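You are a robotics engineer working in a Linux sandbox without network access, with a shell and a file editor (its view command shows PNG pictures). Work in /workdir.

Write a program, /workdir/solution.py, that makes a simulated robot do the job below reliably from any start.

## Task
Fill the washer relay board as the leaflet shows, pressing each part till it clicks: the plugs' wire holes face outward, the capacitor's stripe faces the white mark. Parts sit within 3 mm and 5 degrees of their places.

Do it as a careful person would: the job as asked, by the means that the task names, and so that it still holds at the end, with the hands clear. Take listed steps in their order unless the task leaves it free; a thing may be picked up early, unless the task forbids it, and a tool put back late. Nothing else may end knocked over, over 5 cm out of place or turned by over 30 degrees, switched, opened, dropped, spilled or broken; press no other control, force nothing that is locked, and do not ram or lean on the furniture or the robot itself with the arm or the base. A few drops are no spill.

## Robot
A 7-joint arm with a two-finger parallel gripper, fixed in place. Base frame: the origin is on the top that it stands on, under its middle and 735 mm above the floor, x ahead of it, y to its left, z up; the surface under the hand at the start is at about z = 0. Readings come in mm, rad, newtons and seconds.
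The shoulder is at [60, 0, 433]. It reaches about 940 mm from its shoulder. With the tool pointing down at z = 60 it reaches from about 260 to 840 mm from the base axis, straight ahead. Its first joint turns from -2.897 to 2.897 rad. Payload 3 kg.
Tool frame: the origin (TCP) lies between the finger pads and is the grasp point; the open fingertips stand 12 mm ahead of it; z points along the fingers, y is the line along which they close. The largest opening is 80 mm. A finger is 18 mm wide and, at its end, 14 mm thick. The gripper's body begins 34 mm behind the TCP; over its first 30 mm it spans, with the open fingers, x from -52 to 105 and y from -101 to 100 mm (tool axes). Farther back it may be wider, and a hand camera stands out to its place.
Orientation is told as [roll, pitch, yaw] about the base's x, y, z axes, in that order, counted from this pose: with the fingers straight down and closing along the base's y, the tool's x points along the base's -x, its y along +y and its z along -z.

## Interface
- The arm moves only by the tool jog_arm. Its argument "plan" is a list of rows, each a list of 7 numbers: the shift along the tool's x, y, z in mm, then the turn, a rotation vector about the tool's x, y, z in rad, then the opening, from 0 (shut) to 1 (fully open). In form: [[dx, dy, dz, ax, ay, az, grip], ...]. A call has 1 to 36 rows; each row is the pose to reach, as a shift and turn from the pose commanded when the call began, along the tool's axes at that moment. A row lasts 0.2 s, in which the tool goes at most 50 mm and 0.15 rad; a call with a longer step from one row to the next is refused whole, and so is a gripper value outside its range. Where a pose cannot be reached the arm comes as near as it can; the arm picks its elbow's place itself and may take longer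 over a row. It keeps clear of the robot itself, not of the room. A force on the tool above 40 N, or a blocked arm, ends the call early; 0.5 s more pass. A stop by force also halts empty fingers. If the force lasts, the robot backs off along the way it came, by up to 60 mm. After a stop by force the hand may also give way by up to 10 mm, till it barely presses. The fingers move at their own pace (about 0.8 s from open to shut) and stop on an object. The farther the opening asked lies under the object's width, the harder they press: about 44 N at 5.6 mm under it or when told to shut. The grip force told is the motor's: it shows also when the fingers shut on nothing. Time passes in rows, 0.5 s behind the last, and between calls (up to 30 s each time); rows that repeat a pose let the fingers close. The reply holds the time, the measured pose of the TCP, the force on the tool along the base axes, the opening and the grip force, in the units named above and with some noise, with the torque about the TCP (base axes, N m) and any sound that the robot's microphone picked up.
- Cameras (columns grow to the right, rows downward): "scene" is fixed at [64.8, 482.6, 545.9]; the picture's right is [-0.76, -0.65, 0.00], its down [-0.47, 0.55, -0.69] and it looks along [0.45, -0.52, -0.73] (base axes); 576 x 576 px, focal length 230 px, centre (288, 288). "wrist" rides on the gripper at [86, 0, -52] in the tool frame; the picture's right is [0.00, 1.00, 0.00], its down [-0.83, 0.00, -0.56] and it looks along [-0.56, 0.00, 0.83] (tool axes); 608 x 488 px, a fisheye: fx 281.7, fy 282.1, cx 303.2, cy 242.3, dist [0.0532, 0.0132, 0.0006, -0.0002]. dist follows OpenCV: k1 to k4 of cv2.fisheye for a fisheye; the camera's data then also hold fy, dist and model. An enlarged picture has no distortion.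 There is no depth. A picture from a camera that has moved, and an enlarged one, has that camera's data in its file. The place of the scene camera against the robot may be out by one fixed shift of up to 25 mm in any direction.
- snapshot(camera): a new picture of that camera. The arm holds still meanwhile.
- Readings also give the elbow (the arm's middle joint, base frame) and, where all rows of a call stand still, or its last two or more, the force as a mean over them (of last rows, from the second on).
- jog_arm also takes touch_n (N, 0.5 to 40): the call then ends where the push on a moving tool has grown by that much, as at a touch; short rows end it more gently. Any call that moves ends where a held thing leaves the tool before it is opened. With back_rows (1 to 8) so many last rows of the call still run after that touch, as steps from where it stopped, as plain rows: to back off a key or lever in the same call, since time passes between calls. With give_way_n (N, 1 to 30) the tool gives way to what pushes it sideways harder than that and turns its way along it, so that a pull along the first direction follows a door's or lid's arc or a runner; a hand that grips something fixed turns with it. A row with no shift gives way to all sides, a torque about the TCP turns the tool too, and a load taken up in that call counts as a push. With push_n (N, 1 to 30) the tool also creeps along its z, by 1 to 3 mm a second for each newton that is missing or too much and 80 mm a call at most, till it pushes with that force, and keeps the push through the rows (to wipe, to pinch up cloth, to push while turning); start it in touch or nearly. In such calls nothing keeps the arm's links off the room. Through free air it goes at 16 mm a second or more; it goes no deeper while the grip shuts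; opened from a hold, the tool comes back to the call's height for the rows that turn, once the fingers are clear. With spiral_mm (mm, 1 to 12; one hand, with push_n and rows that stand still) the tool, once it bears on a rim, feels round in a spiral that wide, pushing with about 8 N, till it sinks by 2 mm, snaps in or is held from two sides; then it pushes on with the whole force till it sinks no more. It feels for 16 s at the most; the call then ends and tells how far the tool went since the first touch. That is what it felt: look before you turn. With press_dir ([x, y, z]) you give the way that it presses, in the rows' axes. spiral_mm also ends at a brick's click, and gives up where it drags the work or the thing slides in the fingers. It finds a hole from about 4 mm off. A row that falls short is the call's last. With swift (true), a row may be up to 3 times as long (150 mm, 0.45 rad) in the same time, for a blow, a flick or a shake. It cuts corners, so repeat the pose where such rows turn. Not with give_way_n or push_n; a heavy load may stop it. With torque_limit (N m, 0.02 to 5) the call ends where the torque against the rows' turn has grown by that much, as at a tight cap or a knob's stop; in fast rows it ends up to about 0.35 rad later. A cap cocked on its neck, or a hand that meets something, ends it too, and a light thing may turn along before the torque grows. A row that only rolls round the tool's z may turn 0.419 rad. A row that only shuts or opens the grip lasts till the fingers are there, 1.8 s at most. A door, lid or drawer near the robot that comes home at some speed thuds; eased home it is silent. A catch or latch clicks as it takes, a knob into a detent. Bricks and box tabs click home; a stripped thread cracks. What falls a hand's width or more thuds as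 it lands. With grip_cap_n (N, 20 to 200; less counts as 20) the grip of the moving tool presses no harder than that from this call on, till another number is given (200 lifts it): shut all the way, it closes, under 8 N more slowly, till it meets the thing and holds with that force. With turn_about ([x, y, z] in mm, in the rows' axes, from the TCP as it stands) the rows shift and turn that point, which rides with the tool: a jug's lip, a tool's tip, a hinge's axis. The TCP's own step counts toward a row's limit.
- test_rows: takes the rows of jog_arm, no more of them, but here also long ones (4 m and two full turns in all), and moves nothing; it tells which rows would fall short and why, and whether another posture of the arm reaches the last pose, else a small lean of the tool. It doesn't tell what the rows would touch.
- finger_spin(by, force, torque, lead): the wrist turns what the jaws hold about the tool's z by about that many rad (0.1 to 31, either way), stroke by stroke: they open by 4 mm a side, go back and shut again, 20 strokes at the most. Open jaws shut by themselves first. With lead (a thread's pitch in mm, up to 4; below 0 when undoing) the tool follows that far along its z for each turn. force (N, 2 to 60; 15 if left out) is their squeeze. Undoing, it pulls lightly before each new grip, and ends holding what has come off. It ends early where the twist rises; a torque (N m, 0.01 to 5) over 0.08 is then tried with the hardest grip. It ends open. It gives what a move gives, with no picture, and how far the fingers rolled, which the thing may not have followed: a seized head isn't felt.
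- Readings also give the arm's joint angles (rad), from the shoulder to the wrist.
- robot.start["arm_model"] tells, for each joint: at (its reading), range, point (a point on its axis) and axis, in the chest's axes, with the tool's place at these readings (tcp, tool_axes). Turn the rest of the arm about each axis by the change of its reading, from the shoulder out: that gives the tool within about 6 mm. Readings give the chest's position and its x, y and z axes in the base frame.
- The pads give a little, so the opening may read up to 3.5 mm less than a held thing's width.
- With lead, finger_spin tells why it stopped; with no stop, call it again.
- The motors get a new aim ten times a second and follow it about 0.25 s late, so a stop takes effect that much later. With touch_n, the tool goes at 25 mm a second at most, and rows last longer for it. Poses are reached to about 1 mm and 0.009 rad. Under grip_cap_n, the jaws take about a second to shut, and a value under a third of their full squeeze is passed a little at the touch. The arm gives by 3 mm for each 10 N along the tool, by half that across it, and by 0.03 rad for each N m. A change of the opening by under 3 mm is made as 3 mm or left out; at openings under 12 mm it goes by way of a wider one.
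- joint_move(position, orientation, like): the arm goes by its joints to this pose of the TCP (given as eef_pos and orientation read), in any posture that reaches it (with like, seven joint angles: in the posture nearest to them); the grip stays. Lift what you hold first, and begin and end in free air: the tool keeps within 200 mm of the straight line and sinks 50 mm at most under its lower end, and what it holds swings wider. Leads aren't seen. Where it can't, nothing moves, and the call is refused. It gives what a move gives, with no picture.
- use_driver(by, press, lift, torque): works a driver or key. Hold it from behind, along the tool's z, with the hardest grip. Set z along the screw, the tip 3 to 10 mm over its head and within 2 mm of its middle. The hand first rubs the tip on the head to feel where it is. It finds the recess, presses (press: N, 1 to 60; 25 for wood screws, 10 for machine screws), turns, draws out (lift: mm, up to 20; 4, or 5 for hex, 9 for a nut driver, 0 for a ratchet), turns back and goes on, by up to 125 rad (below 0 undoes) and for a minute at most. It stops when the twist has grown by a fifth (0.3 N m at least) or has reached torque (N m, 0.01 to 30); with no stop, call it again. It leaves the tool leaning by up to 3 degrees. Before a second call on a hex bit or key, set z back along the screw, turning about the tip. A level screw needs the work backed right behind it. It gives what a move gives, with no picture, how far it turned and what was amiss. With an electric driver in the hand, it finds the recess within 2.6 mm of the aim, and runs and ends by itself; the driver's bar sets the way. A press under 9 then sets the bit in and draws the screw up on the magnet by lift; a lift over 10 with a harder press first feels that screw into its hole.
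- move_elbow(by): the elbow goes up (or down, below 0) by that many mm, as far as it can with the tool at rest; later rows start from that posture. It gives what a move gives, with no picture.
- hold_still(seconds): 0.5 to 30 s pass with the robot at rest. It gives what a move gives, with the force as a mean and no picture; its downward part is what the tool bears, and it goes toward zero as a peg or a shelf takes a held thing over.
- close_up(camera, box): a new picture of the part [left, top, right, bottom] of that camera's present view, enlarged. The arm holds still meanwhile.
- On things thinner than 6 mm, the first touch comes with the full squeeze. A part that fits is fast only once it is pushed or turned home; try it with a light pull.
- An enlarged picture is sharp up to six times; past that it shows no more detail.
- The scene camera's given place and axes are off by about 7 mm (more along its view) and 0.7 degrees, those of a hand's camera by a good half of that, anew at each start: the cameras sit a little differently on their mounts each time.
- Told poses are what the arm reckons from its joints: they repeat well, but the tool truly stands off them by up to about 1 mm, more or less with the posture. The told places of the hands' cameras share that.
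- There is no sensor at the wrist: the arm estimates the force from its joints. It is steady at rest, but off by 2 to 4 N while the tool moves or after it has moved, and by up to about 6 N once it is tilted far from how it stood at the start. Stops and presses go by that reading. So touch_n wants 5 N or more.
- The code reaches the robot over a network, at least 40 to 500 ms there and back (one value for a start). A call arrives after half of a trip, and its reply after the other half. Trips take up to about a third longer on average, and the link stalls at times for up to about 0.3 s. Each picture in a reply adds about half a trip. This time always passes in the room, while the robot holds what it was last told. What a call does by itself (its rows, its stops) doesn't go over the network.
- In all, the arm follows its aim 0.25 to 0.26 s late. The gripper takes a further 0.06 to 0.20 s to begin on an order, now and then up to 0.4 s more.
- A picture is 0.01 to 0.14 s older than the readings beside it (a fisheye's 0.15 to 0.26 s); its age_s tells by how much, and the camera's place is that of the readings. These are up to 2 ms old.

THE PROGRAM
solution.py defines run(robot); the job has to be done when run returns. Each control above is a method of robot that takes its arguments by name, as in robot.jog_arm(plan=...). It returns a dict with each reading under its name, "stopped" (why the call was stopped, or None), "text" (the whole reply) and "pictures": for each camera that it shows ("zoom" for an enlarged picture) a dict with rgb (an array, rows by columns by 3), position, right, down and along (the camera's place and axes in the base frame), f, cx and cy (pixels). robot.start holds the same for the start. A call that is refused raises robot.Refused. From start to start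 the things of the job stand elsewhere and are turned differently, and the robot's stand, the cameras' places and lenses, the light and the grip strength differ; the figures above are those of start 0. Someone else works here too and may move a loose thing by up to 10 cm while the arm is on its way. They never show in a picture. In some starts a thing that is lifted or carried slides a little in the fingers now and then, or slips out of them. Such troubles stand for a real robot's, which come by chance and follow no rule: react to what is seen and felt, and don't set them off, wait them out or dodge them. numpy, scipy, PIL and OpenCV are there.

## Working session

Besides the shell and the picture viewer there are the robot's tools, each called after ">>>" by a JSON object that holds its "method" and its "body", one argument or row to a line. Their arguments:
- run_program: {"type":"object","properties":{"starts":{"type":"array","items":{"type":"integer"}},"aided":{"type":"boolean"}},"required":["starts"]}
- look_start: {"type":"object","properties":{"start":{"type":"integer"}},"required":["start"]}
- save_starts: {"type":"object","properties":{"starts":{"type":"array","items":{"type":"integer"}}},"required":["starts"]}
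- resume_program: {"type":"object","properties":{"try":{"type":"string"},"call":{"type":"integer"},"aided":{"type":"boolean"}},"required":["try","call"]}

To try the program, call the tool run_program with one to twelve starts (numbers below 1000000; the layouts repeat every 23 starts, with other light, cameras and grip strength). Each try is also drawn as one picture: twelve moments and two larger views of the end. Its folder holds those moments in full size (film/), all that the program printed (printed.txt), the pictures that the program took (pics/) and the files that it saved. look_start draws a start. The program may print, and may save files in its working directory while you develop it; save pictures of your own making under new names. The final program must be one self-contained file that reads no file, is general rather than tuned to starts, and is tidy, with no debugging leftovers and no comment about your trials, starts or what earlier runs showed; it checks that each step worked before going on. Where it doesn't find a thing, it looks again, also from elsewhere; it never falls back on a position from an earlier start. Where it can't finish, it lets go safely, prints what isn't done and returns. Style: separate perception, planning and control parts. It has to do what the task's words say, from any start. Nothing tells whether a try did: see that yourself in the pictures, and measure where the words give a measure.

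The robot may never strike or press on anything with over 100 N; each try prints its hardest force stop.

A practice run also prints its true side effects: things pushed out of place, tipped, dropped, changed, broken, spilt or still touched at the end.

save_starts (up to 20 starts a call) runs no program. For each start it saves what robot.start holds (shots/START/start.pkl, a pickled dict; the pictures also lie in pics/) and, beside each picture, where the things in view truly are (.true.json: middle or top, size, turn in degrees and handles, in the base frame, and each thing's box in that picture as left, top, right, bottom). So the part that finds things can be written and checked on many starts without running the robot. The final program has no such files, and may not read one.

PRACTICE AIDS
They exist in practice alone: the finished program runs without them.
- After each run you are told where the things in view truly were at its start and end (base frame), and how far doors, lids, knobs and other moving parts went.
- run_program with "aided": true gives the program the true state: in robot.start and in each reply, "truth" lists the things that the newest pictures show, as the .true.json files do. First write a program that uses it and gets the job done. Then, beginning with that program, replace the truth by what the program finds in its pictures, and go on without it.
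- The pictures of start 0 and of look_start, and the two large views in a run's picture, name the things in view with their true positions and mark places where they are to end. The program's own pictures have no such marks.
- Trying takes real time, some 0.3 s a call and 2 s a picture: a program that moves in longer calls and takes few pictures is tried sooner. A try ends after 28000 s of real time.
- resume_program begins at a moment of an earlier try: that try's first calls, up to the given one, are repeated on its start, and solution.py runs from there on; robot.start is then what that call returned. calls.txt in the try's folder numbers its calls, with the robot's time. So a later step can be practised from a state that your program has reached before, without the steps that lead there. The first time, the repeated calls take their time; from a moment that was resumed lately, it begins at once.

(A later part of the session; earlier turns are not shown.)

```bash
cd /workdir; cat src/s_slides.py src/t_arm.py
```

```text
# ======================================================================================
# Planning: sliding the fixture where the robot's stand is in the hand's way
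# ======================================================================================

SLIDE_STEP, MOST_STEPS, PUSH_GAP = 10.0, 36, 7.0
STAND_SHADOW = STAND.grown((0, 0, 300))
PLATE_EDGE = Wire.drawn(rectangle(*2 * PLATE.half[:2]), PLATE_TOP / 2, 16).points
# The outline of the room that the upright hand takes over the sockets, in the board's axes.
HAND_SHADOW = Wire.drawn([(176, 64), (-174, 64), (-174, -68), (-86, -68), (-86, -94), (86, -94), (86, -68), (176, -68)],
                         0, 12).points


class Stroke:
    """A push square on the plate's edge, given by a point and the inward normal there in the board's axes.

    Pushed off its middle, the long plate swings about a point near its far end.
    """

    def __init__(self, contact, inward):
        self.contact, self.inward = contact, inward
        lever = np.cross(contact, inward)[2]
        step = pose(None, inward * SLIDE_STEP)
        if lever:
            pivot = -X * (np.sign(contact[0]) * PLATE.half[0] + 4000 / contact[0])
            swing = turn(Z * np.sign(lever) * SLIDE_STEP / np.linalg.norm(contact - pivot))
            step = pose(swing, pivot - swing @ pivot)
        self.course = np.array([np.linalg.matrix_power(step, count) for count in range(MOST_STEPS + 1)])
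        self.trouble = 0.5 + (1.0 + np.arange(MOST_STEPS + 1) / 4) * abs(inward[0]) + np.arange(MOST_STEPS + 1) / 25

    def tools(self, tilt):
        """Poses on the board at which the shut fingertips touch the edge."""
        for closing in np.array([0, 180, 90, 270, 30, 60, 120, 150, 210, 240, 300, 330]) * DEG:
            tool = tool_pose(np.zeros(3), closing, tilt, 3.2)
            tips = apply(tool, finger_points(0))
            tips = tips[tips[:, 2] < PLATE_TOP + 2]
            ahead = tips @ self.inward
            yield shifted(tool, (self.contact - tips[ahead > ahead.max() - 1].mean(0)) * (1, 1, 0))


STROKES = [Stroke(side * axis * (axis @ PLATE.half) + across * place, -side * axis)
           for axis, across, places in ((Y, X, np.arange(-315, 316, 35)), (X, Y, [0]))
           for side in (-1, 1) for place in places if abs(place) != 35]


@dataclass
class Push:
    """A stroke through some poses of the board, the tool's pose on the board, and the way down to the edge."""
    stroke: Stroke
    boards: np.ndarray
    tool: np.ndarray
    reach: Reach
    in_the_way: list


def carried(boards, points):
    """Points that are given in the board's axes, for each of many poses of the board."""
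    return np.einsum("bij,nj->bni", boards[:, :3, :3], np.reshape(points, (-1, 3))) + boards[:, None, :3, 3]


def furniture_distance(scene, points):
    return np.min([box.distance(points) for box in scene.furniture], 0)


def plate_rooms(scene, boards):
    """For each of many poses, the plate's room to spare from the heaps, the furniture and the robot's pedestal."""
    edge = carried(boards, PLATE_EDGE)
    return np.stack([scene.heaps.distance(edge + Z * 10) + 9, furniture_distance(scene, edge) - 14,
                     np.linalg.norm(edge[..., :2], axis=-1) - PEDESTAL.half[0] - 22], -1).min(1)


def free_courses(scene, board):
    """The strokes that the hand may come at, each with its poses from a given one on till the plate meets something."""
    least = np.minimum(plate_rooms(scene, np.array([board, scene.home])).min(0) - (8, 1, 1), 0)
    for stroke in STROKES:
        fingers = apply(board, stroke.contact - 16 * stroke.inward)
        if (STAND_SHADOW.distance(fingers) > 20 and scene.heaps.distance(fingers) > 18
                and all(np.linalg.norm(tool[:3, 3] - fingers) > 30 for tool in scene.failed_pushes)):
            boards = board @ stroke.course
            yield stroke, boards[np.logical_and.accumulate((plate_rooms(scene, boards) >= least).all(1))]


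def swept_parts(scene, boards, within):
    """The parts on the bench that the plate comes near on its way through some poses."""
    riders = scene.riders()
    return [part for part in scene.loose() if part not in riders
            and any(PLATE.distance(apply(inverse(board), part.skin[::3])).min() < within for board in boards)]


def pushing(scene, stroke, boards):
    """How the hand can push the board through some poses once some parts are cleared away, or None."""
    riders, swept = scene.riders(), swept_parts(scene, boards[1:], -1.5)
    fingers = apply(boards[0], stroke.contact - 16 * stroke.inward)
    in_the_way = [part for part in scene.loose() if part not in scene.stuck and (
        part.rolls if part in riders else part in swept or part.box.distance(fingers) < 28)]
    resting = scene.furniture + [part.box for part in scene.loose() if part not in riders + in_the_way]
    moving = [PLATE, SOCKET_BLOCK] + [part.box.placed(inverse(scene.board)) for part in scene.parts if part.socket or part in riders]
    around = Space([box.grown(5) for box in resting], scene.heaps, 20, scene.failed_pushes)
    space = around.including([box.placed(boards[0]) for box in moving])

    def goes_through(tool, joints):
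        for board in boards[::-3][::-1]:
            before, joints = joints, around.nearest_posture(board @ tool, joints) if around.hand_room(board @ tool, 0) > 0 else None
            if joints is None or np.abs(joints - before).max() > 0.45:
                return False
        return True

    for tilt in np.array([0, -14, 14, -26, 28, 38]) * DEG:
        pushes = [Push(stroke, boards, tool, space.reach(boards[0] @ shifted(tool, -stroke.inward * PUSH_GAP), [0], 36), in_the_way)
                  for tool in stroke.tools(tilt)]
        for push in sorted((push for push in pushes if push.reach), key=lambda push: round(push.reach.costs.min(), 1))[:4]:
            if push.reach.costs.min() < 2.2 and goes_through(push.tool, push.reach.joints[push.reach.costs.argmin()]):
                return push
    return None


@dataclass
class Slide:
    """Some strokes with the poses that each takes the board through, their trouble, and the grief left after them."""
    legs: list
    trouble: float
    grief: float

    @property
    def cost(self):
        return self.trouble + self.grief


def longer_slides(scene, grief, slide, lengths=()):
    """The slides that are a stroke longer than a given one: for each stroke the best length, and some others."""
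    for stroke, boards in free_courses(scene, slide.legs[-1][1][-1] if slide.legs else scene.board):
        griefs = grief(boards)
        for count in {np.argmin(stroke.trouble[:len(boards)] + griefs), *lengths}:
            if 0 < count < len(boards):
                yield Slide([*slide.legs, (stroke, boards[:count + 1])], slide.trouble + stroke.trouble[count] + 0.2, griefs[count])


def plan_slide(scene, grief):
    """The pushes, three at most, that lessen a grief, told for many poses of the board, most beyond their own trouble."""
    found = {}

    def pushes(slide):
        for stroke, boards in slide.legs:
            start, key = (stroke, boards[0].tobytes()), (stroke, boards.tobytes())
            if start not in found:
                found[start] = pushing(scene, stroke, boards[:2])
            if key not in found:
                found[key] = found[start] and pushing(scene, stroke, boards)
            if not found[key]:
                return None
        return [found[stroke, boards.tobytes()] for stroke, boards in slide.legs]

    def feasible(slides):
        ends = []
        for slide in sorted(slides, key=lambda slide: slide.cost):
            end = slide.legs[-1][1][-1]
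            if slide.trouble < best.cost and all(gap(end, other)[0] + 250 * gap(end, other)[1] > 14 for other in ends) and pushes(slide):
                ends.append(end)
                yield slide

    best = Slide([], 0.0, grief(scene.board[None])[0])
    slides = [best]
    for lengths, width in (((2, 4, 7, 11, 16, 23), 90), ((3, 7), 30), ((), 1)):
        longer = [new for slide in slides if slide.trouble + 1 < best.cost for new in longer_slides(scene, grief, slide, lengths)]
        slides = list(itertools.islice(feasible(longer), width))
        best = min([best, *slides], key=lambda slide: slide.cost)
    return pushes(best)


def lack_of_room(scene, urgency, stuck=None):
    """A grief: how much the stand and the furniture cramp the sockets, the parts on the plate, and a stuck part."""
    riders = scene.riders()
    middles = [apply(inverse(scene.board), part.middle) for part in riders]
    weights = np.array([8 if part is stuck else 0.5 for part in riders])

    def grief(boards):
        points = carried(boards, middles)
        cramped = np.maximum(62 - STAND_SHADOW.distance(points), 0) / 30 + np.maximum(75 - furniture_distance(scene, points), 0) / 50
        overlap = np.maximum(8 - STAND_SHADOW.distance(carried(boards, HAND_SHADOW)).min(1), 0)
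        return urgency * (overlap / 8 + cramped @ weights)
    return grief


def out_of_place(scene):
    """A grief: how far the fixture is from where it stood at first."""
    def grief(boards):
        marks = np.outer((-170, 170), X)
        offsets = carried(boards, marks) - apply(scene.home, marks)
        return np.maximum(np.sqrt((offsets ** 2).sum(-1).mean(-1)) - 8, 0) / 8
    return grief


def can_be_filled(scene):
    """Whether the hand has room to fill each empty socket when its turn comes."""
    fixture = [box.placed(scene.board) for box in (PLATE, SOCKET_BLOCK)] + scene.furniture
    for socket in scene.empty_sockets():
        fitted = [other.kind.box.placed(scene.board @ other.seat) for other in SOCKETS[:SOCKETS.index(socket)]]
        if not any(seating_reaches(Space(fixture + fitted, scene.heaps, 35), scene.board, socket)):
            return False
    return True


# ======================================================================================
# Control: the arm, the fingers and the camera
# ======================================================================================

class Blocked(Exception):
    """A motion could not be planned or did not go as planned; a pose of the tool may be to blame."""

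    def __init__(self, why, tool=None):
        super().__init__(why)
        self.tool = tool


class Arm:
    """The robot's controls, with the pose that is commanded and the one that is measured."""

    def __init__(self, robot):
        self.robot, self.lens, self.clicks = robot, Lens(), 0
        self.read(robot.start)
        self.aim, self.grip_aim = self.tool, FULL_OPENING
        self.fisheye = robot.start["pictures"]["wrist"]
        self.at_rest = True

    def read(self, reply):
        self.reply = reply
        self.tool = pose(Rotation.from_euler("xyz", reply["orientation"]).as_matrix() @ TOOL_DOWN, reply["eef_pos"])
        self.joints = np.array(reply["joint angles"], float)
        self.opening = float(reply["gripper_width"])
        self.force = np.array(reply.get("mean force", reply["force"]), float)
        self.stopped = reply["stopped"] if "stopped" in reply else None
        self.clicks += any(sound in str(reply.get("heard")) for sound in ("snap", "click"))
        return reply

    def rows(self, tools, **options):
        """Goes through tool poses, one to a row. Tells whether it came to the last of them."""
        changes = [inverse(self.aim) @ tool for tool in tools]
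        plan = [[*map(float, change[:3, 3]), *map(float, turn_vector(change[:3, :3])), self.grip_aim / FULL_OPENING]
                for change in changes]
        try:
            self.read(self.robot.jog_arm(plan=plan, **options))
        except self.robot.Refused as refusal:
            raise Blocked(f"a motion was refused ({refusal})") from refusal
        if "row's line" in (self.stopped or ""):
            passed = [between(*row, share) for row in zip([self.aim, *tools], tools) for share in np.linspace(0, 1, 13)]
            self.aim = min(passed, key=lambda tool: gap(tool, self.tool)[0])
        else:
            self.aim = self.tool if self.stopped or "push_n" in options else tools[-1]
        self.at_rest = False
        return not self.stopped

    def line(self, target, step=25.0, rest=0, **options):
        """Goes straight to a pose, by at most a step to a row. Tells whether it came there."""
        distance, angle = gap(self.aim, target)
        count = int(np.ceil(max(distance / step, angle / min(0.13, step / 100), 1)))
        tools = [between(self.aim, target, (index + 1) / count) for index in range(count)] + [target] * rest
        return all(self.rows(tools[first:first + 36], **options) for first in range(0, len(tools), 36))

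    def rise(self, height, **options):
        return self.line(shifted(self.aim, Z * height), step=12, **options)

    def get_clear(self, space):
        """Takes the hand into free air if it is in a tight place."""
        way = space.way_out(self.tool, self.opening) if space.hand_room(self.tool, self.opening) < 1 else None
        if way is not None:
            self.line(shifted(self.aim, way), step=12, touch_n=20)

    def relax(self):
        """Stops pushing against whatever the tool bears on."""
        self.rows([self.tool])

    def grip(self, opening):
        self.grip_aim = float(np.clip(opening, 0, FULL_OPENING))
        self.rows([self.aim])

    def follow(self, way):
        """Goes by the joints through a list of postures."""
        for posture in way:
            self.swing(self.joints, posture)
            distance, angle = gap(self.tool, link_poses(posture)[-1])
            if self.stopped or distance > 6 or angle > 4 * DEG:
                raise Blocked(f"the arm didn't get there ({self.stopped or 'out of reach'})", link_poses(way[-1])[-1])

    def swing(self, start, end):
        """Goes from posture to posture. A long or refused stretch is halved, and a short one is gone by rows."""
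        span, tool = np.abs(end - start).max(), link_poses(end)[-1]
        if span < 1.1:
            angles = Rotation.from_matrix(tool[:3, :3] @ TOOL_DOWN).as_euler("xyz")
            try:
                self.read(self.robot.joint_move(position=tool[:3, 3].tolist(), orientation=angles.tolist(), like=end.tolist()))
                self.aim, self.at_rest = self.tool if self.stopped else tool, False
                return
            except self.robot.Refused:
                if span < 0.2:
                    self.line(tool)
                    return
        self.swing(start, (start + end) / 2)
        if not self.stopped:
            self.swing((start + end) / 2, end)

    def settle(self):
        if not self.at_rest:
            self.read(self.robot.hold_still(seconds=0.5))
            self.at_rest = True

    def snapshot(self):
        self.settle()
        picture = self.robot.snapshot(camera="wrist")["pictures"]["wrist"]
        return View(picture, self.lens, self.tool, self.opening)

    def close_up(self, point, radius):
        """An enlarged picture of what lies within a radius of a point."""
        self.settle()
        wide, camera = View(self.fisheye, self.lens, self.tool, self.opening), self.tool @ CAMERA_MOUNT
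        size = np.array(wide.rgb.shape[1::-1])
        half = np.clip(wide.focal[0] * np.arctan2(radius, np.linalg.norm(point - camera[:3, 3])), 50, 190)
        middle = np.clip(wide.pixels(point, camera @ nudge(self.lens.error)), half, size - half)
        box = [int(value) for value in (*(middle - half), *(middle + half))]
        picture = self.robot.close_up(camera="wrist", box=box)["pictures"]["zoom"]
        return View(picture, self.lens, self.tool, self.opening)
```

```bash
cd /workdir; cat src/u_observer.py
```

```text
# ======================================================================================
# Control: going to look
# ======================================================================================

ABOVE_THE_BENCH = Space([Box.spanning((-1200, -1200, 0), (1200, 1200, 280))])
OVERVIEWS = np.array([(270, 0, 0), (330, 260, 0), (330, -260, 0), (180, 400, 0), (180, -400, 0)], float)
BOARD_SIDES = [(-90, 65), (190, 55), (-10, 55), (90, 80)]
STATIONS = np.array([(-290, -20, 0), (290, -20, 0)], float)
MORE_STATIONS = np.array([(0, 60, 0), (-280, 190, 0), (280, 190, 0), (-470, -90, 0), (470, -90, 0), (-260, -240, 0),
                          (260, -240, 0)], float)
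LEAST_AGREEMENT, MOST_LOOKS = 0.45, 5


class Observer:
    """Takes the pictures, and keeps the scene true to them."""

    def __init__(self, arm):
        self.arm, self.scene = arm, None
        self.wide_views, self.scans, self.sightings, self.rejected, self.last_seen = [], [], [], [], []

    def go_look(self, space, point, sights, **options):
        """Goes to one of some sights. Tells whether that could be done."""
        for _ in range(3):
            self.arm.get_clear(space)
            way = plan_look(space, self.arm.joints, self.arm.opening, point, sights, **options)
            if way is None:
                break
            try:
                self.arm.follow(way)
                return True
            except Blocked as trouble:
                space.mishaps.append(trouble.tool)
        return False

    def survey(self):
        """Finds the board, the things round it and the parts."""
        self.arm.rise(max(390 - self.arm.tool[2, 3], 0))
        board = self.find_board()
        for point in apply(board, [(250, 130, 0), (-250, 130, 0)]):
            if self.go_look(ABOVE_THE_BENCH, point, overhead_sights(520)):
                self.wide_views.append(self.arm.snapshot())
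        self.map_bench(board)
        views, boards = self.view_board(BOARD_SIDES, 18)
        if len(views) < 2:
            raise Blocked("the board could not be measured")
        self.arm.lens.error, board, _ = calibrate(views, boards)
        self.arm.lens.balance = colour_balance(views, board)
        self.map_bench(board)
        for point in apply(board, STATIONS):
            if self.go_look(self.scene.space(), point, overhead_sights(380)):
                self.wide_views.append(self.arm.snapshot())
                self.scan(point, 0.3)
        self.map_heaps()
        self.take_up_sightings()

    def find_board(self):
        """The board's rough pose, seen from high above."""
        for point in OVERVIEWS:
            if self.go_look(ABOVE_THE_BENCH, point, [Sight(swing * DEG, np.pi / 2, 520, abs(swing) / 20) for swing in (0, -30, 30)]):
                board = self.recognise_board(point, 480)
                if board is not None:
                    return board
        raise Blocked("the board was not found")

    def recognise_board(self, point, reach):
        """The board's rough pose, if it is seen from here within reach of a point."""
        self.wide_views.append(self.arm.snapshot())
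        for guess in spot_board(self.wide_views[-1], point, reach):
            view = self.arm.close_up(guess[:3, 3], 150)
            board, agreement = fit_board(view, guess, self.scene.fitted_boxes(guess) if self.scene else ())
            if agreement > LEAST_AGREEMENT:
                if not self.scene:
                    self.arm.lens.balance = colour_balance([view], board)
                return level(view, board)
        return None

    def map_bench(self, board):
        leaflet = find_leaflet(self.wide_views, board)
        furniture = [UNSEEN_LEAFLET.placed(board)] if leaflet is None else leaflet_boxes(leaflet)
        self.scene = Scene(board, furniture, Heaps(self.wide_views, board, furniture))

    def map_heaps(self):
        """Looks from the side at each heap that lies near the fixture, and maps the heaps anew."""
        scene = self.scene
        for edge in scene.heaps.nearest_points:
            point = edge + unit(edge - scene.board[:3, 3]) * 20 + Z * 70
            if PLATE.placed(scene.board).distance(edge) < 110 and self.go_look(scene.space(), point, profile_sights(scene.board)):
                self.wide_views.append(self.arm.snapshot())
        scene.heaps = Heaps(self.wide_views, scene.board, scene.furniture[:-len(FENCE)])

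    def view_board(self, sides, reach):
        """Pictures of the board from some sides, and its pose in each of those that show it well."""
        scene, views, boards = self.scene, [], []
        middle = apply(scene.board, Z * SOCKET_TOP)
        targets = apply(scene.board, [(socket.x, socket.y, SOCKET_TOP) for socket in SOCKETS])
        space = Space([box.grown(reach) for box in scene.boxes()], scene.heaps, -reach, scene.mishaps)
        for side in sides:
            if self.go_look(space, middle, board_sights(scene.board, *side), targets=targets):
                view = self.arm.close_up(middle, 125 + max(reach - 20, 0))
                board, agreement = fit_board(view, scene.board, scene.screens(middle, within=160), reach, reach / 5 * DEG)
                if agreement > LEAST_AGREEMENT:
                    views.append(view)
                    boards.append(board)
        return views, boards

    def measure_board(self):
        """Finds the board again after it may have moved. Parts on the plate go along with it."""
        scene = self.scene
        for side in BOARD_SIDES[:3]:
            views, boards = self.view_board([side], 24)
            if views:
                return scene.move_board(level(views[0], boards[0]))
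        middle = scene.board[:3, 3]
        if self.go_look(scene.space(), middle, overhead_sights(430)):
            board = self.recognise_board(middle, 170)
            if board is not None:
                return scene.move_board(board)
        raise Blocked("the board was not found again")

    def scan(self, point, weakest, on_board=False):
        """Notes what could be a missing part among the things that are seen from here round a point."""
        scene, view, near = self.scene, self.arm.close_up(point, 240), []
        self.scans.append((point, view))
        for spot in find_spots(view, scene.board, point, 235, scene.furniture):
            ruled_out = [part.kind for part in self.rejected if np.linalg.norm((part.middle - spot.point)[:2]) < 12]
            kinds = [kind for kind in spot.kinds if kind in scene.missing() and kind not in ruled_out]
            over_board = FRAME.placed(scene.board).distance(spot.point) < 4
            if (spot.strength < weakest or not kinds or over_board > on_board or scene.has_part_at(spot.point, 17)
                    or not scene.is_open_ground(spot.point)):
                continue
            around = spot.point + grid((-24, 24), (-24, 24), [0])
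            views = [view for view in near if view.covers(view.pixels(around)).all()][:1] or [self.arm.close_up(spot.point, 45)]
            near += views
            for kind in kinds:
                place, score = locate(kind, views, spot.point, 13, scene.board, scene.screens(spot.point))
                if score > LEAST_SCORE:
                    self.sightings.append(Part(kind, place, score=score - 0.15 * over_board))

    def adopt(self, candidates):
        """Moves the first candidates for the missing parts into the scene, and gives them."""
        scene, adopted = self.scene, []
        for part in list(candidates):
            if part.kind in scene.missing() and scene.has_room_for(part):
                candidates.remove(part)
                scene.parts.append(part)
                adopted.append(part)
        return adopted

    def take_up_sightings(self):
        """Checks the likeliest sightings of missing parts from near by, and keeps those that prove true."""
        self.sightings.sort(key=lambda part: -part.score)
        while self.adopt(self.sightings):
            self.inspect_all()
            self.sightings = [part for part in self.sightings if not any(
                other.kind is part.kind and gap(other.place, part.place)[0] < 12 for other in self.rejected)]
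        self.sightings = []

    def search(self):
        """Looks for the missing parts: where they were last seen, then from more and more other places.

        If that fails, the likeliest of the things that didn't prove true are taken for them.
        """
        scene = self.scene
        stations = apply(scene.board, STATIONS)
        for point in [*self.last_seen[::-1], *stations, *apply(scene.home, MORE_STATIONS), *self.last_seen, *stations]:
            if not scene.missing():
                break
            before = [view for place, view in self.scans[-12:] if np.linalg.norm(place - point) < 60]
            if self.go_look(scene.space(), point, overhead_sights(380, before)):
                self.scan(point, 0.1, on_board=bool(self.last_seen) or len(before) > 1)
                self.take_up_sightings()
        for part in self.adopt(sorted((part for part in self.rejected if part.views), key=lambda part: -weight_of(part.score, part.views))):
            part.known = True
        self.last_seen, self.rejected = [], []

    def lose(self, part):
        """Takes a part out of the scene that isn't where it was thought to be, or isn't one."""
        self.scene.parts.remove(part)
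        if part.known:
            self.last_seen.append(part.middle * (1, 1, 0))
        else:
            self.rejected.append(part)

    def inspect_all(self):
        waiting = [part for part in self.scene.loose() if not part.seen]
        while waiting:
            part = min(waiting, key=lambda part: np.linalg.norm(part.middle - self.arm.tool[:3, 3]))
            waiting.remove(part)
            self.inspect(part)

    def inspect(self, part):
        """Looks at a part from near by till it is clear how it lies, or that it isn't there."""
        scene = self.scene
        while not part.sure and len(part.looks) < MOST_LOOKS and len(part.looks) - len(part.views) < 2 + bool(part.views):
            if not self.go_look(scene.space(), part.middle, part_sights(part), targets=part.skin[::5],
                                screens=[*scene.screens_of(part), scene.heaps, *scene.furniture]):
                break
            view = self.arm.close_up(part.middle, 36)
            part.looks.append(unit(part.middle - view.eye))
            self.read(part, view)
            if not part.known and len(part.views) > 1 and self.is_another_kind(part):
                part.views = []
                break
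            part.known |= len(part.views) > 1 and part.score > GOOD_SCORE
            part.sure &= part.known
        part.seen = True
        part.known |= bool(part.views) and part.score > PLAIN_SCORE
        part.sure |= part.last_moved > 0 and len(part.views) > 3
        if not part.known or part.looks and not part.views:
            self.lose(part)

    def read(self, part, view):
        """Takes a part's pose from a new picture and the earlier ones that show it."""
        screens = self.scene.screens_of(part)
        place, score, views = read_shape(part.kind, [*part.views, view], part.middle, self.scene.board, screens)
        if views and (len(views) > 1 or not part.views or score > part.score):
            part.place, clear = read_marks(part.kind, views, place, screens)
            part.score, part.views, part.sure = score, views, clear and len(views) > (1 if score > GOOD_SCORE else 2)

    def is_another_kind(self, part):
        screens = self.scene.screens_of(part)
        return part.score < PLAIN_SCORE and any(
            locate(kind, part.views[-2:], part.middle, 12 if kind is HEAT_SINK else 5, self.scene.board, screens)[1]
            > part.score + 0.04 for kind in rivals(part.kind))

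    def confirm(self, part):
        """Takes a last look at a part from above it, and tells whether it still lies as it did, as far as can be seen.

        A part that failed this once and was then found again is trusted.
        """
        view, screens = self.arm.close_up(part.middle, 32), self.scene.screens_of(part)
        if view.shows(part.skin, screens).mean() < 0.4:
            return True
        place, score = relocate(part.kind, view, part.place, 4, screens)
        distance, angle = gap(place, part.place)
        if score > LEAST_SCORE and distance < 4 and angle < 7 * DEG:
            part.place = place
        elif not part.unconfirmed:
            part.unconfirmed = True
            part.doubt()
            return False
        part.unconfirmed = False
        return True

    def measure_held(self, kind, held):
        """The pose in the tool's frame of the part between the fingers."""
        view = self.arm.close_up(apply(self.arm.tool, held[:3, 3]), 27)
        view.opening = width_of(kind, held) + 2 * HAND_BLUR + 0.4
        held, _ = locate_held(kind, view, held)
        if kind is CAPACITOR and (view.tool @ held)[2, 2] > 0.9:
            held = inverse(view.tool) @ align_vents([view], view.tool @ held)
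        return held

    def measure_socket(self, socket, load):
        """The pose of the board as it is seen from above one of its sockets."""
        scene = self.scene
        middle = apply(scene.board, (socket.x, socket.y, SOCKET_TOP))
        view = self.arm.close_up(middle, 85)
        board, agreement = fit_board(view, scene.board, scene.screens(middle, within=250) + load, 4, 0)
        if agreement < LEAST_AGREEMENT:
            raise Blocked(f"socket {socket.name} isn't where it was")
        return board

    def finds_seated(self, part, socket):
        """Looks at a part anew, and tells whether it sits in a socket the right way round."""
        part.doubt()
        self.inspect(part)
        distance, angle = gap(part.place, nearest_seat(self.scene.board, socket, part.place))
        return part in self.scene.parts and part.sure and distance < 2 and angle < 5 * DEG
```

```bash
cd /workdir; cat src/v_hand.py src/w_job.py
```

```text
# ======================================================================================
# Control: taking parts, setting them down and pressing them home
# ======================================================================================

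TOUCH = 8.0
PRESSES = (29.0, 37.0)
LONGEST_PUSH, ARM_GIVE = 13, 2.5


class Hand:
    """Carries out moves, and checks each stage by sight, by feel or by ear."""

    def __init__(self, arm, observer):
        self.arm, self.observer, self.scene = arm, observer, observer.scene
        self.part, self.held = None, None

    def make(self, move):
        self.take(move)
        self.travel(move.bring)
        if move.socket:
            self.fit(move)
        else:
            self.set_down(move.bring, move.held)

    def take(self, move):
        arm, part, reach = self.arm, move.part, move.take
        arm.grip(reach.opening)
        arm.follow(move.way)
        if not self.observer.confirm(part):
            raise Blocked(f"the {part.kind.name} isn't as it was")
        tool = part.place @ inverse(move.held)
        arm.line(shifted(tool, reach.back))
        if not arm.line(tool, step=5, touch_n=TOUCH + 1):
            part.doubt()
            arm.line(shifted(tool, reach.back), step=10)
            raise Blocked(f"the fingers met something on their way to the {part.kind.name}", reach.tool)
        lying = inverse(arm.tool) @ part.place
        arm.grip(0)
        held = gripped(part.kind, lying, arm.opening)
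        if held is None:
            self.miss(part)
            arm.grip(reach.opening)
            arm.line(shifted(tool, reach.back), step=10)
            raise Blocked(f"the fingers didn't close on the {part.kind.name} as they should", reach.tool)
        self.part, self.held, part.empty_grips = part, held, 0
        self.scene.parts.remove(part)
        if not arm.line(shifted(tool, reach.back), step=10):
            raise Blocked(f"the {part.kind.name} didn't come up", reach.tool)

    def miss(self, part):
        """After a grip that failed: doubts how the part lies or, if the fingers keep shutting on nothing, that it is one."""
        part.doubt()
        part.empty_grips += self.arm.opening < 3
        if part.empty_grips == 3:
            part.known = False
            self.observer.lose(part)

    def travel(self, reach):
        """Goes to the start of a reach, with the part that is held."""
        arm, load = self.arm, self.part and load_of(self.part.kind, self.held)
        order = np.argsort(reach.costs_from(arm.joints))
        ways = (self.scene.space(give=give).path(arm.joints, reach.joints[index], arm.opening, load)
                for give in (0, 35) for index in (order[0], order[len(order) // 2]))
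        way = next((way for way in ways if way is not None), None)
        if way is None:
            raise Blocked("there is no clear way", reach.tool)
        arm.follow(way)

    def look_at_load(self):
        if not fits_the_jaws(self.part.kind, self.held, self.arm.opening):
            raise Blocked(f"the {self.part.kind.name} has slipped")
        self.held = self.observer.measure_held(self.part.kind, self.held)

    def let_go(self, place, opening, back):
        """Opens the fingers and draws back, leaving the part at about a pose."""
        part, self.part = self.part, None
        part.place = place
        self.scene.parts.append(part)
        self.arm.relax()
        self.arm.grip(opening)
        self.arm.line(shifted(self.arm.aim, back), step=9)
        return part

    def set_down(self, reach, planned):
        """Lowers the held part till it touches the ground, leaning as it was planned to, and lets it go."""
        arm, kind = self.arm, self.part.kind
        self.look_at_load()
        ground = apply(reach.tool @ planned, part_skin(kind))[:, 2].min()
        swing = turn_vector(self.held[:3, :3] @ planned[:3, :3].T)[1]
        space = self.scene.space(give=35)
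        for share in (1, 0.5, 0):
            tool = reach.tool @ pose(turn(Y * -swing * share))
            tool = shifted(tool, Z * (ground - apply(tool @ self.held, part_skin(kind))[:, 2].min()))
            if space.hand_room(tool, reach.opening) > -FINGER_MARGIN:
                break
        if not arm.line(shifted(tool, Z * 4), step=6, touch_n=TOUCH + 2):
            arm.line(reach.start, step=10)
            raise Blocked(f"the place for the {kind.name} isn't free", reach.tool)
        arm.line(shifted(tool, Z * -2), step=1, touch_n=6)
        self.let_go(coming_to_rest(kind, tool @ self.held), reach.opening, reach.back).doubt()

    def fit(self, move):
        """Brings the held part into its socket and presses it till it clicks."""
        arm, socket, kind = self.arm, move.socket, self.part.kind
        for _ in range(3):
            self.look_at_load()
            board = self.observer.measure_socket(socket, [kind.box.grown(1).placed(arm.tool @ self.held)])
            seat = nearest_seat(board, socket, move.bring.tool @ self.held)
            tool = seat @ inverse(self.held)
            if self.scene.space(give=35).hand_room(self.scene.board @ inverse(board) @ tool, move.bring.opening) < -1.5:
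                raise Blocked(f"the {kind.name} sits badly in the fingers")
            clicks = arm.clicks
            depth = self.press(tool)
            if arm.clicks > clicks or depth < 2:
                break
            arm.relax()
            arm.line(move.bring.start, step=9)
        else:
            raise Blocked(f"the {kind.name} doesn't go into {socket.name}", move.bring.tool)
        part = self.let_go(self.scene.board @ inverse(board) @ seat, move.bring.opening, move.bring.back)
        if arm.clicks == clicks:
            self.press_on_top(part, move.bring.tool)
        if arm.clicks == clicks and not self.observer.finds_seated(part, socket):
            raise Blocked(f"the {kind.name} doesn't sit in {socket.name}")
        part.socket, part.views = socket, []

    def press(self, tool):
        """Lowers the held part towards its seat, feels for the socket if it meets the rim, and presses.

        Gives the height over the seat at which the tool ended.
        """
        arm, clicks = self.arm, self.arm.clicks

        def height():
            return arm.tool[2, 3] - tool[2, 3]

        arm.line(shifted(tool, Z * 20))
        if not arm.line(shifted(tool, Z * 8), step=4, touch_n=TOUCH + 2):
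            return height()
        arm.line(shifted(tool, Z * -5), step=1, touch_n=TOUCH)
        if height() > 3 and arm.clicks == clicks:
            arm.rows([arm.aim] * 4, push_n=28, spiral_mm=4, press_dir=(-Z @ arm.aim[:3, :3]).tolist())
        for force in PRESSES:
            if arm.clicks == clicks and height() < 3:
                arm.line(shifted(arm.aim, Z * -12), step=1, touch_n=force)
        return height()

    def press_on_top(self, part, like):
        """Presses a part home with the shut fingertips."""
        arm = self.arm
        tips = finger_points(0) @ like[:3, :3].T
        lowest = tips[tips[:, 2] < tips[:, 2].min() + 1].mean(0)
        tool = pose(like[:3, :3], part.middle + Z * part.kind.half[2] - lowest)
        arm.grip(0)
        arm.line(shifted(tool, Z * 12))
        arm.line(shifted(tool, Z * -12), step=1, touch_n=PRESSES[-1])
        arm.line(shifted(tool, Z * 25), step=9)
        arm.grip(40)

    def push(self, push):
        """Pushes the fixture along the first stretch of a stroke, and looks where it has gone."""
        arm, scene, reach, boards = self.arm, self.scene, push.reach, push.boards[:LONGEST_PUSH + 1]
        arm.grip(0)
        self.travel(reach)
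        if not arm.line(reach.tool, step=5, touch_n=TOUCH + 1):
            arm.line(reach.start, step=10)
            raise Blocked("the fingers met something on their way to the plate's edge", reach.tool)
        for part in swept_parts(scene, boards, 4):
            part.doubt()
        tools = boards @ shifted(push.tool, push.stroke.inward * ARM_GIVE)
        through = arm.rows(list(tools), touch_n=PRESSES[-1])
        reached = np.argmin([gap(tool, arm.tool)[0] for tool in tools])
        scene.move_board(boards[reached])
        back = shifted(arm.tool, scene.board[:3, :3] @ push.stroke.inward * -PUSH_GAP)
        arm.rows([between(back, shifted(back, reach.back), share) for share in np.linspace(0, 1, 5)])
        self.observer.measure_board()
        if not through:
            raise Blocked("the fixture doesn't slide", reach.tool)

    def recover(self):
        """After a mishap: gets clear, and sets down what is still held or notes where it was lost."""
        arm = self.arm
        if self.scene.space(give=35).hand_room(arm.tool, arm.opening) < 3:
            arm.relax()
            arm.rise(25, touch_n=20)
        arm.get_clear(self.scene.space())
        if self.part is None:
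            return
        if arm.opening < min(self.part.kind.size) - 5:
            self.observer.last_seen.append(arm.tool[:3, 3] * (1, 1, 0))
            self.part = None
            arm.grip(FULL_OPENING / 2)
            return
        self.part.place = arm.tool @ self.held
        for reach in emergency_reaches(self.scene, self.part, self.held, arm.tool):
            try:
                self.travel(reach)
                return self.set_down(reach, self.held)
            except Blocked:
                continue
        self.put_down_here()

    def put_down_here(self):
        """Lowers the held part straight down till it touches something, and lets it go."""
        arm, start = self.arm, self.arm.aim
        arm.line(shifted(start, -Z * start[2, 3]), step=5, touch_n=TOUCH + 2)
        self.let_go(arm.tool @ self.held, arm.opening + 12, start[:3, 3] - arm.tool[:3, 3]).doubt()

    def withdraw(self):
        """Takes the hand up and away from the board."""
        if not self.observer.go_look(self.scene.space(), self.scene.board[:3, 3], overhead_sights(380)):
            self.arm.rise(60, touch_n=20)


# ======================================================================================
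# The job, step by step
# ======================================================================================

MOST_MOVES, MOST_PUSHES = 20, 14


class Fitter:
    """Fills the sockets in the leaflet's order, and leaves the bench as it was."""

    def __init__(self, arm):
        self.arm, self.observer = arm, Observer(arm)
        self.scene = self.hand = None
        self.unsettled = False

    def work(self):
        self.observer.survey()
        self.scene, self.hand = self.observer.scene, Hand(self.arm, self.observer)
        self.observer.search()
        for socket in SOCKETS:
            if not self.fill(socket):
                break
        self.slide(out_of_place(self.scene))
        self.attempt(self.hand.withdraw)

    def attempt(self, action, *arguments):
        """Does something and gives its result, or gets clear and gives None if it goes wrong."""
        try:
            return action(*arguments)
        except Blocked as trouble:
            print(f"Trouble: {trouble}.")
            self.scene.mishaps += [] if trouble.tool is None else [trouble.tool]
            self.unsettled = True
            self.hand.recover()
            return None

    def fill(self, socket):
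        for count in range(MOST_MOVES):
            if count % 7 == 6 or not can_be_filled(self.scene):
                self.slide(lack_of_room(self.scene, 1 + count / 3))
            self.attempt(self.advance, socket)
            if socket not in self.scene.empty_sockets():
                return True
        return False

    def catch_up(self):
        """Makes sure of the board's place after a mishap, and of how the parts lie."""
        if self.unsettled:
            self.observer.measure_board()
            self.unsettled = False
        self.observer.inspect_all()

    def advance(self, socket):
        """Does the next thing that brings a socket nearer to being filled."""
        scene = self.scene
        self.catch_up()
        if socket.kind in scene.missing():
            self.observer.search()
        parts = sorted(scene.loose(socket.kind), key=lambda part: (not part.sure, not part.upright, -part.last_moved))
        if not parts:
            raise Blocked(f"no {socket.kind.name} is found")
        if not any(self.move(part, socket) for part in parts):
            self.free(parts[0])

    def move(self, part, socket=None):
        """Brings a part a move nearer to a socket, or else onto free ground. Tells whether there was a way."""
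        move = plan_move(self.scene, part, socket, self.arm.joints, self.arm.opening)
        if move:
            part.last_moved = self.arm.reply["t"]
            self.hand.make(move)
        return bool(move)

    def free(self, part):
        """Makes room round a part that the hand can't get at."""
        scene = self.scene
        if part in scene.riders() and STAND_SHADOW.distance(part.middle) < 55 and self.slide(lack_of_room(scene, 1, part)):
            return
        neighbours = [other for other in scene.loose() if other is not part and gap(other.place, part.place)[0] < 75]
        neighbours.sort(key=lambda other: gap(other.place, part.place)[0])
        if not any(self.move(other) for other in [*neighbours, part]):
            part.doubt()
            raise Blocked(f"there is no way to take the {part.kind.name}")

    def slide(self, grief):
        """Pushes the fixture as long as that lessens a grief. Tells whether anything was done."""
        steps = 0
        while steps < MOST_PUSHES and self.attempt(self.slide_further, grief) is not False:
            steps += 1
        self.scene.kept_free = []
        return steps > 0

    def slide_further(self, grief):
        """Clears the fixture's way or, once it is clear, pushes it. Tells whether either was called for."""
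        self.catch_up()
        pushes = plan_slide(self.scene, grief)
        self.scene.kept_free = [board for push in pushes for board in push.boards[::2]]
        cleared = [self.move(part) for part in dict.fromkeys(part for push in pushes for part in push.in_the_way)]
        if pushes and not any(cleared):
            self.hand.push(pushes[0])
        return bool(pushes)


def run(robot):
    fitter = Fitter(Arm(robot))
    try:
        fitter.work()
    except Blocked as trouble:
        print(f"Stopped: {trouble}.")
    empty = fitter.scene.empty_sockets() if fitter.scene else SOCKETS
    print("Not done: " + ", ".join(socket.name for socket in empty) if empty else "The board is filled.")
```

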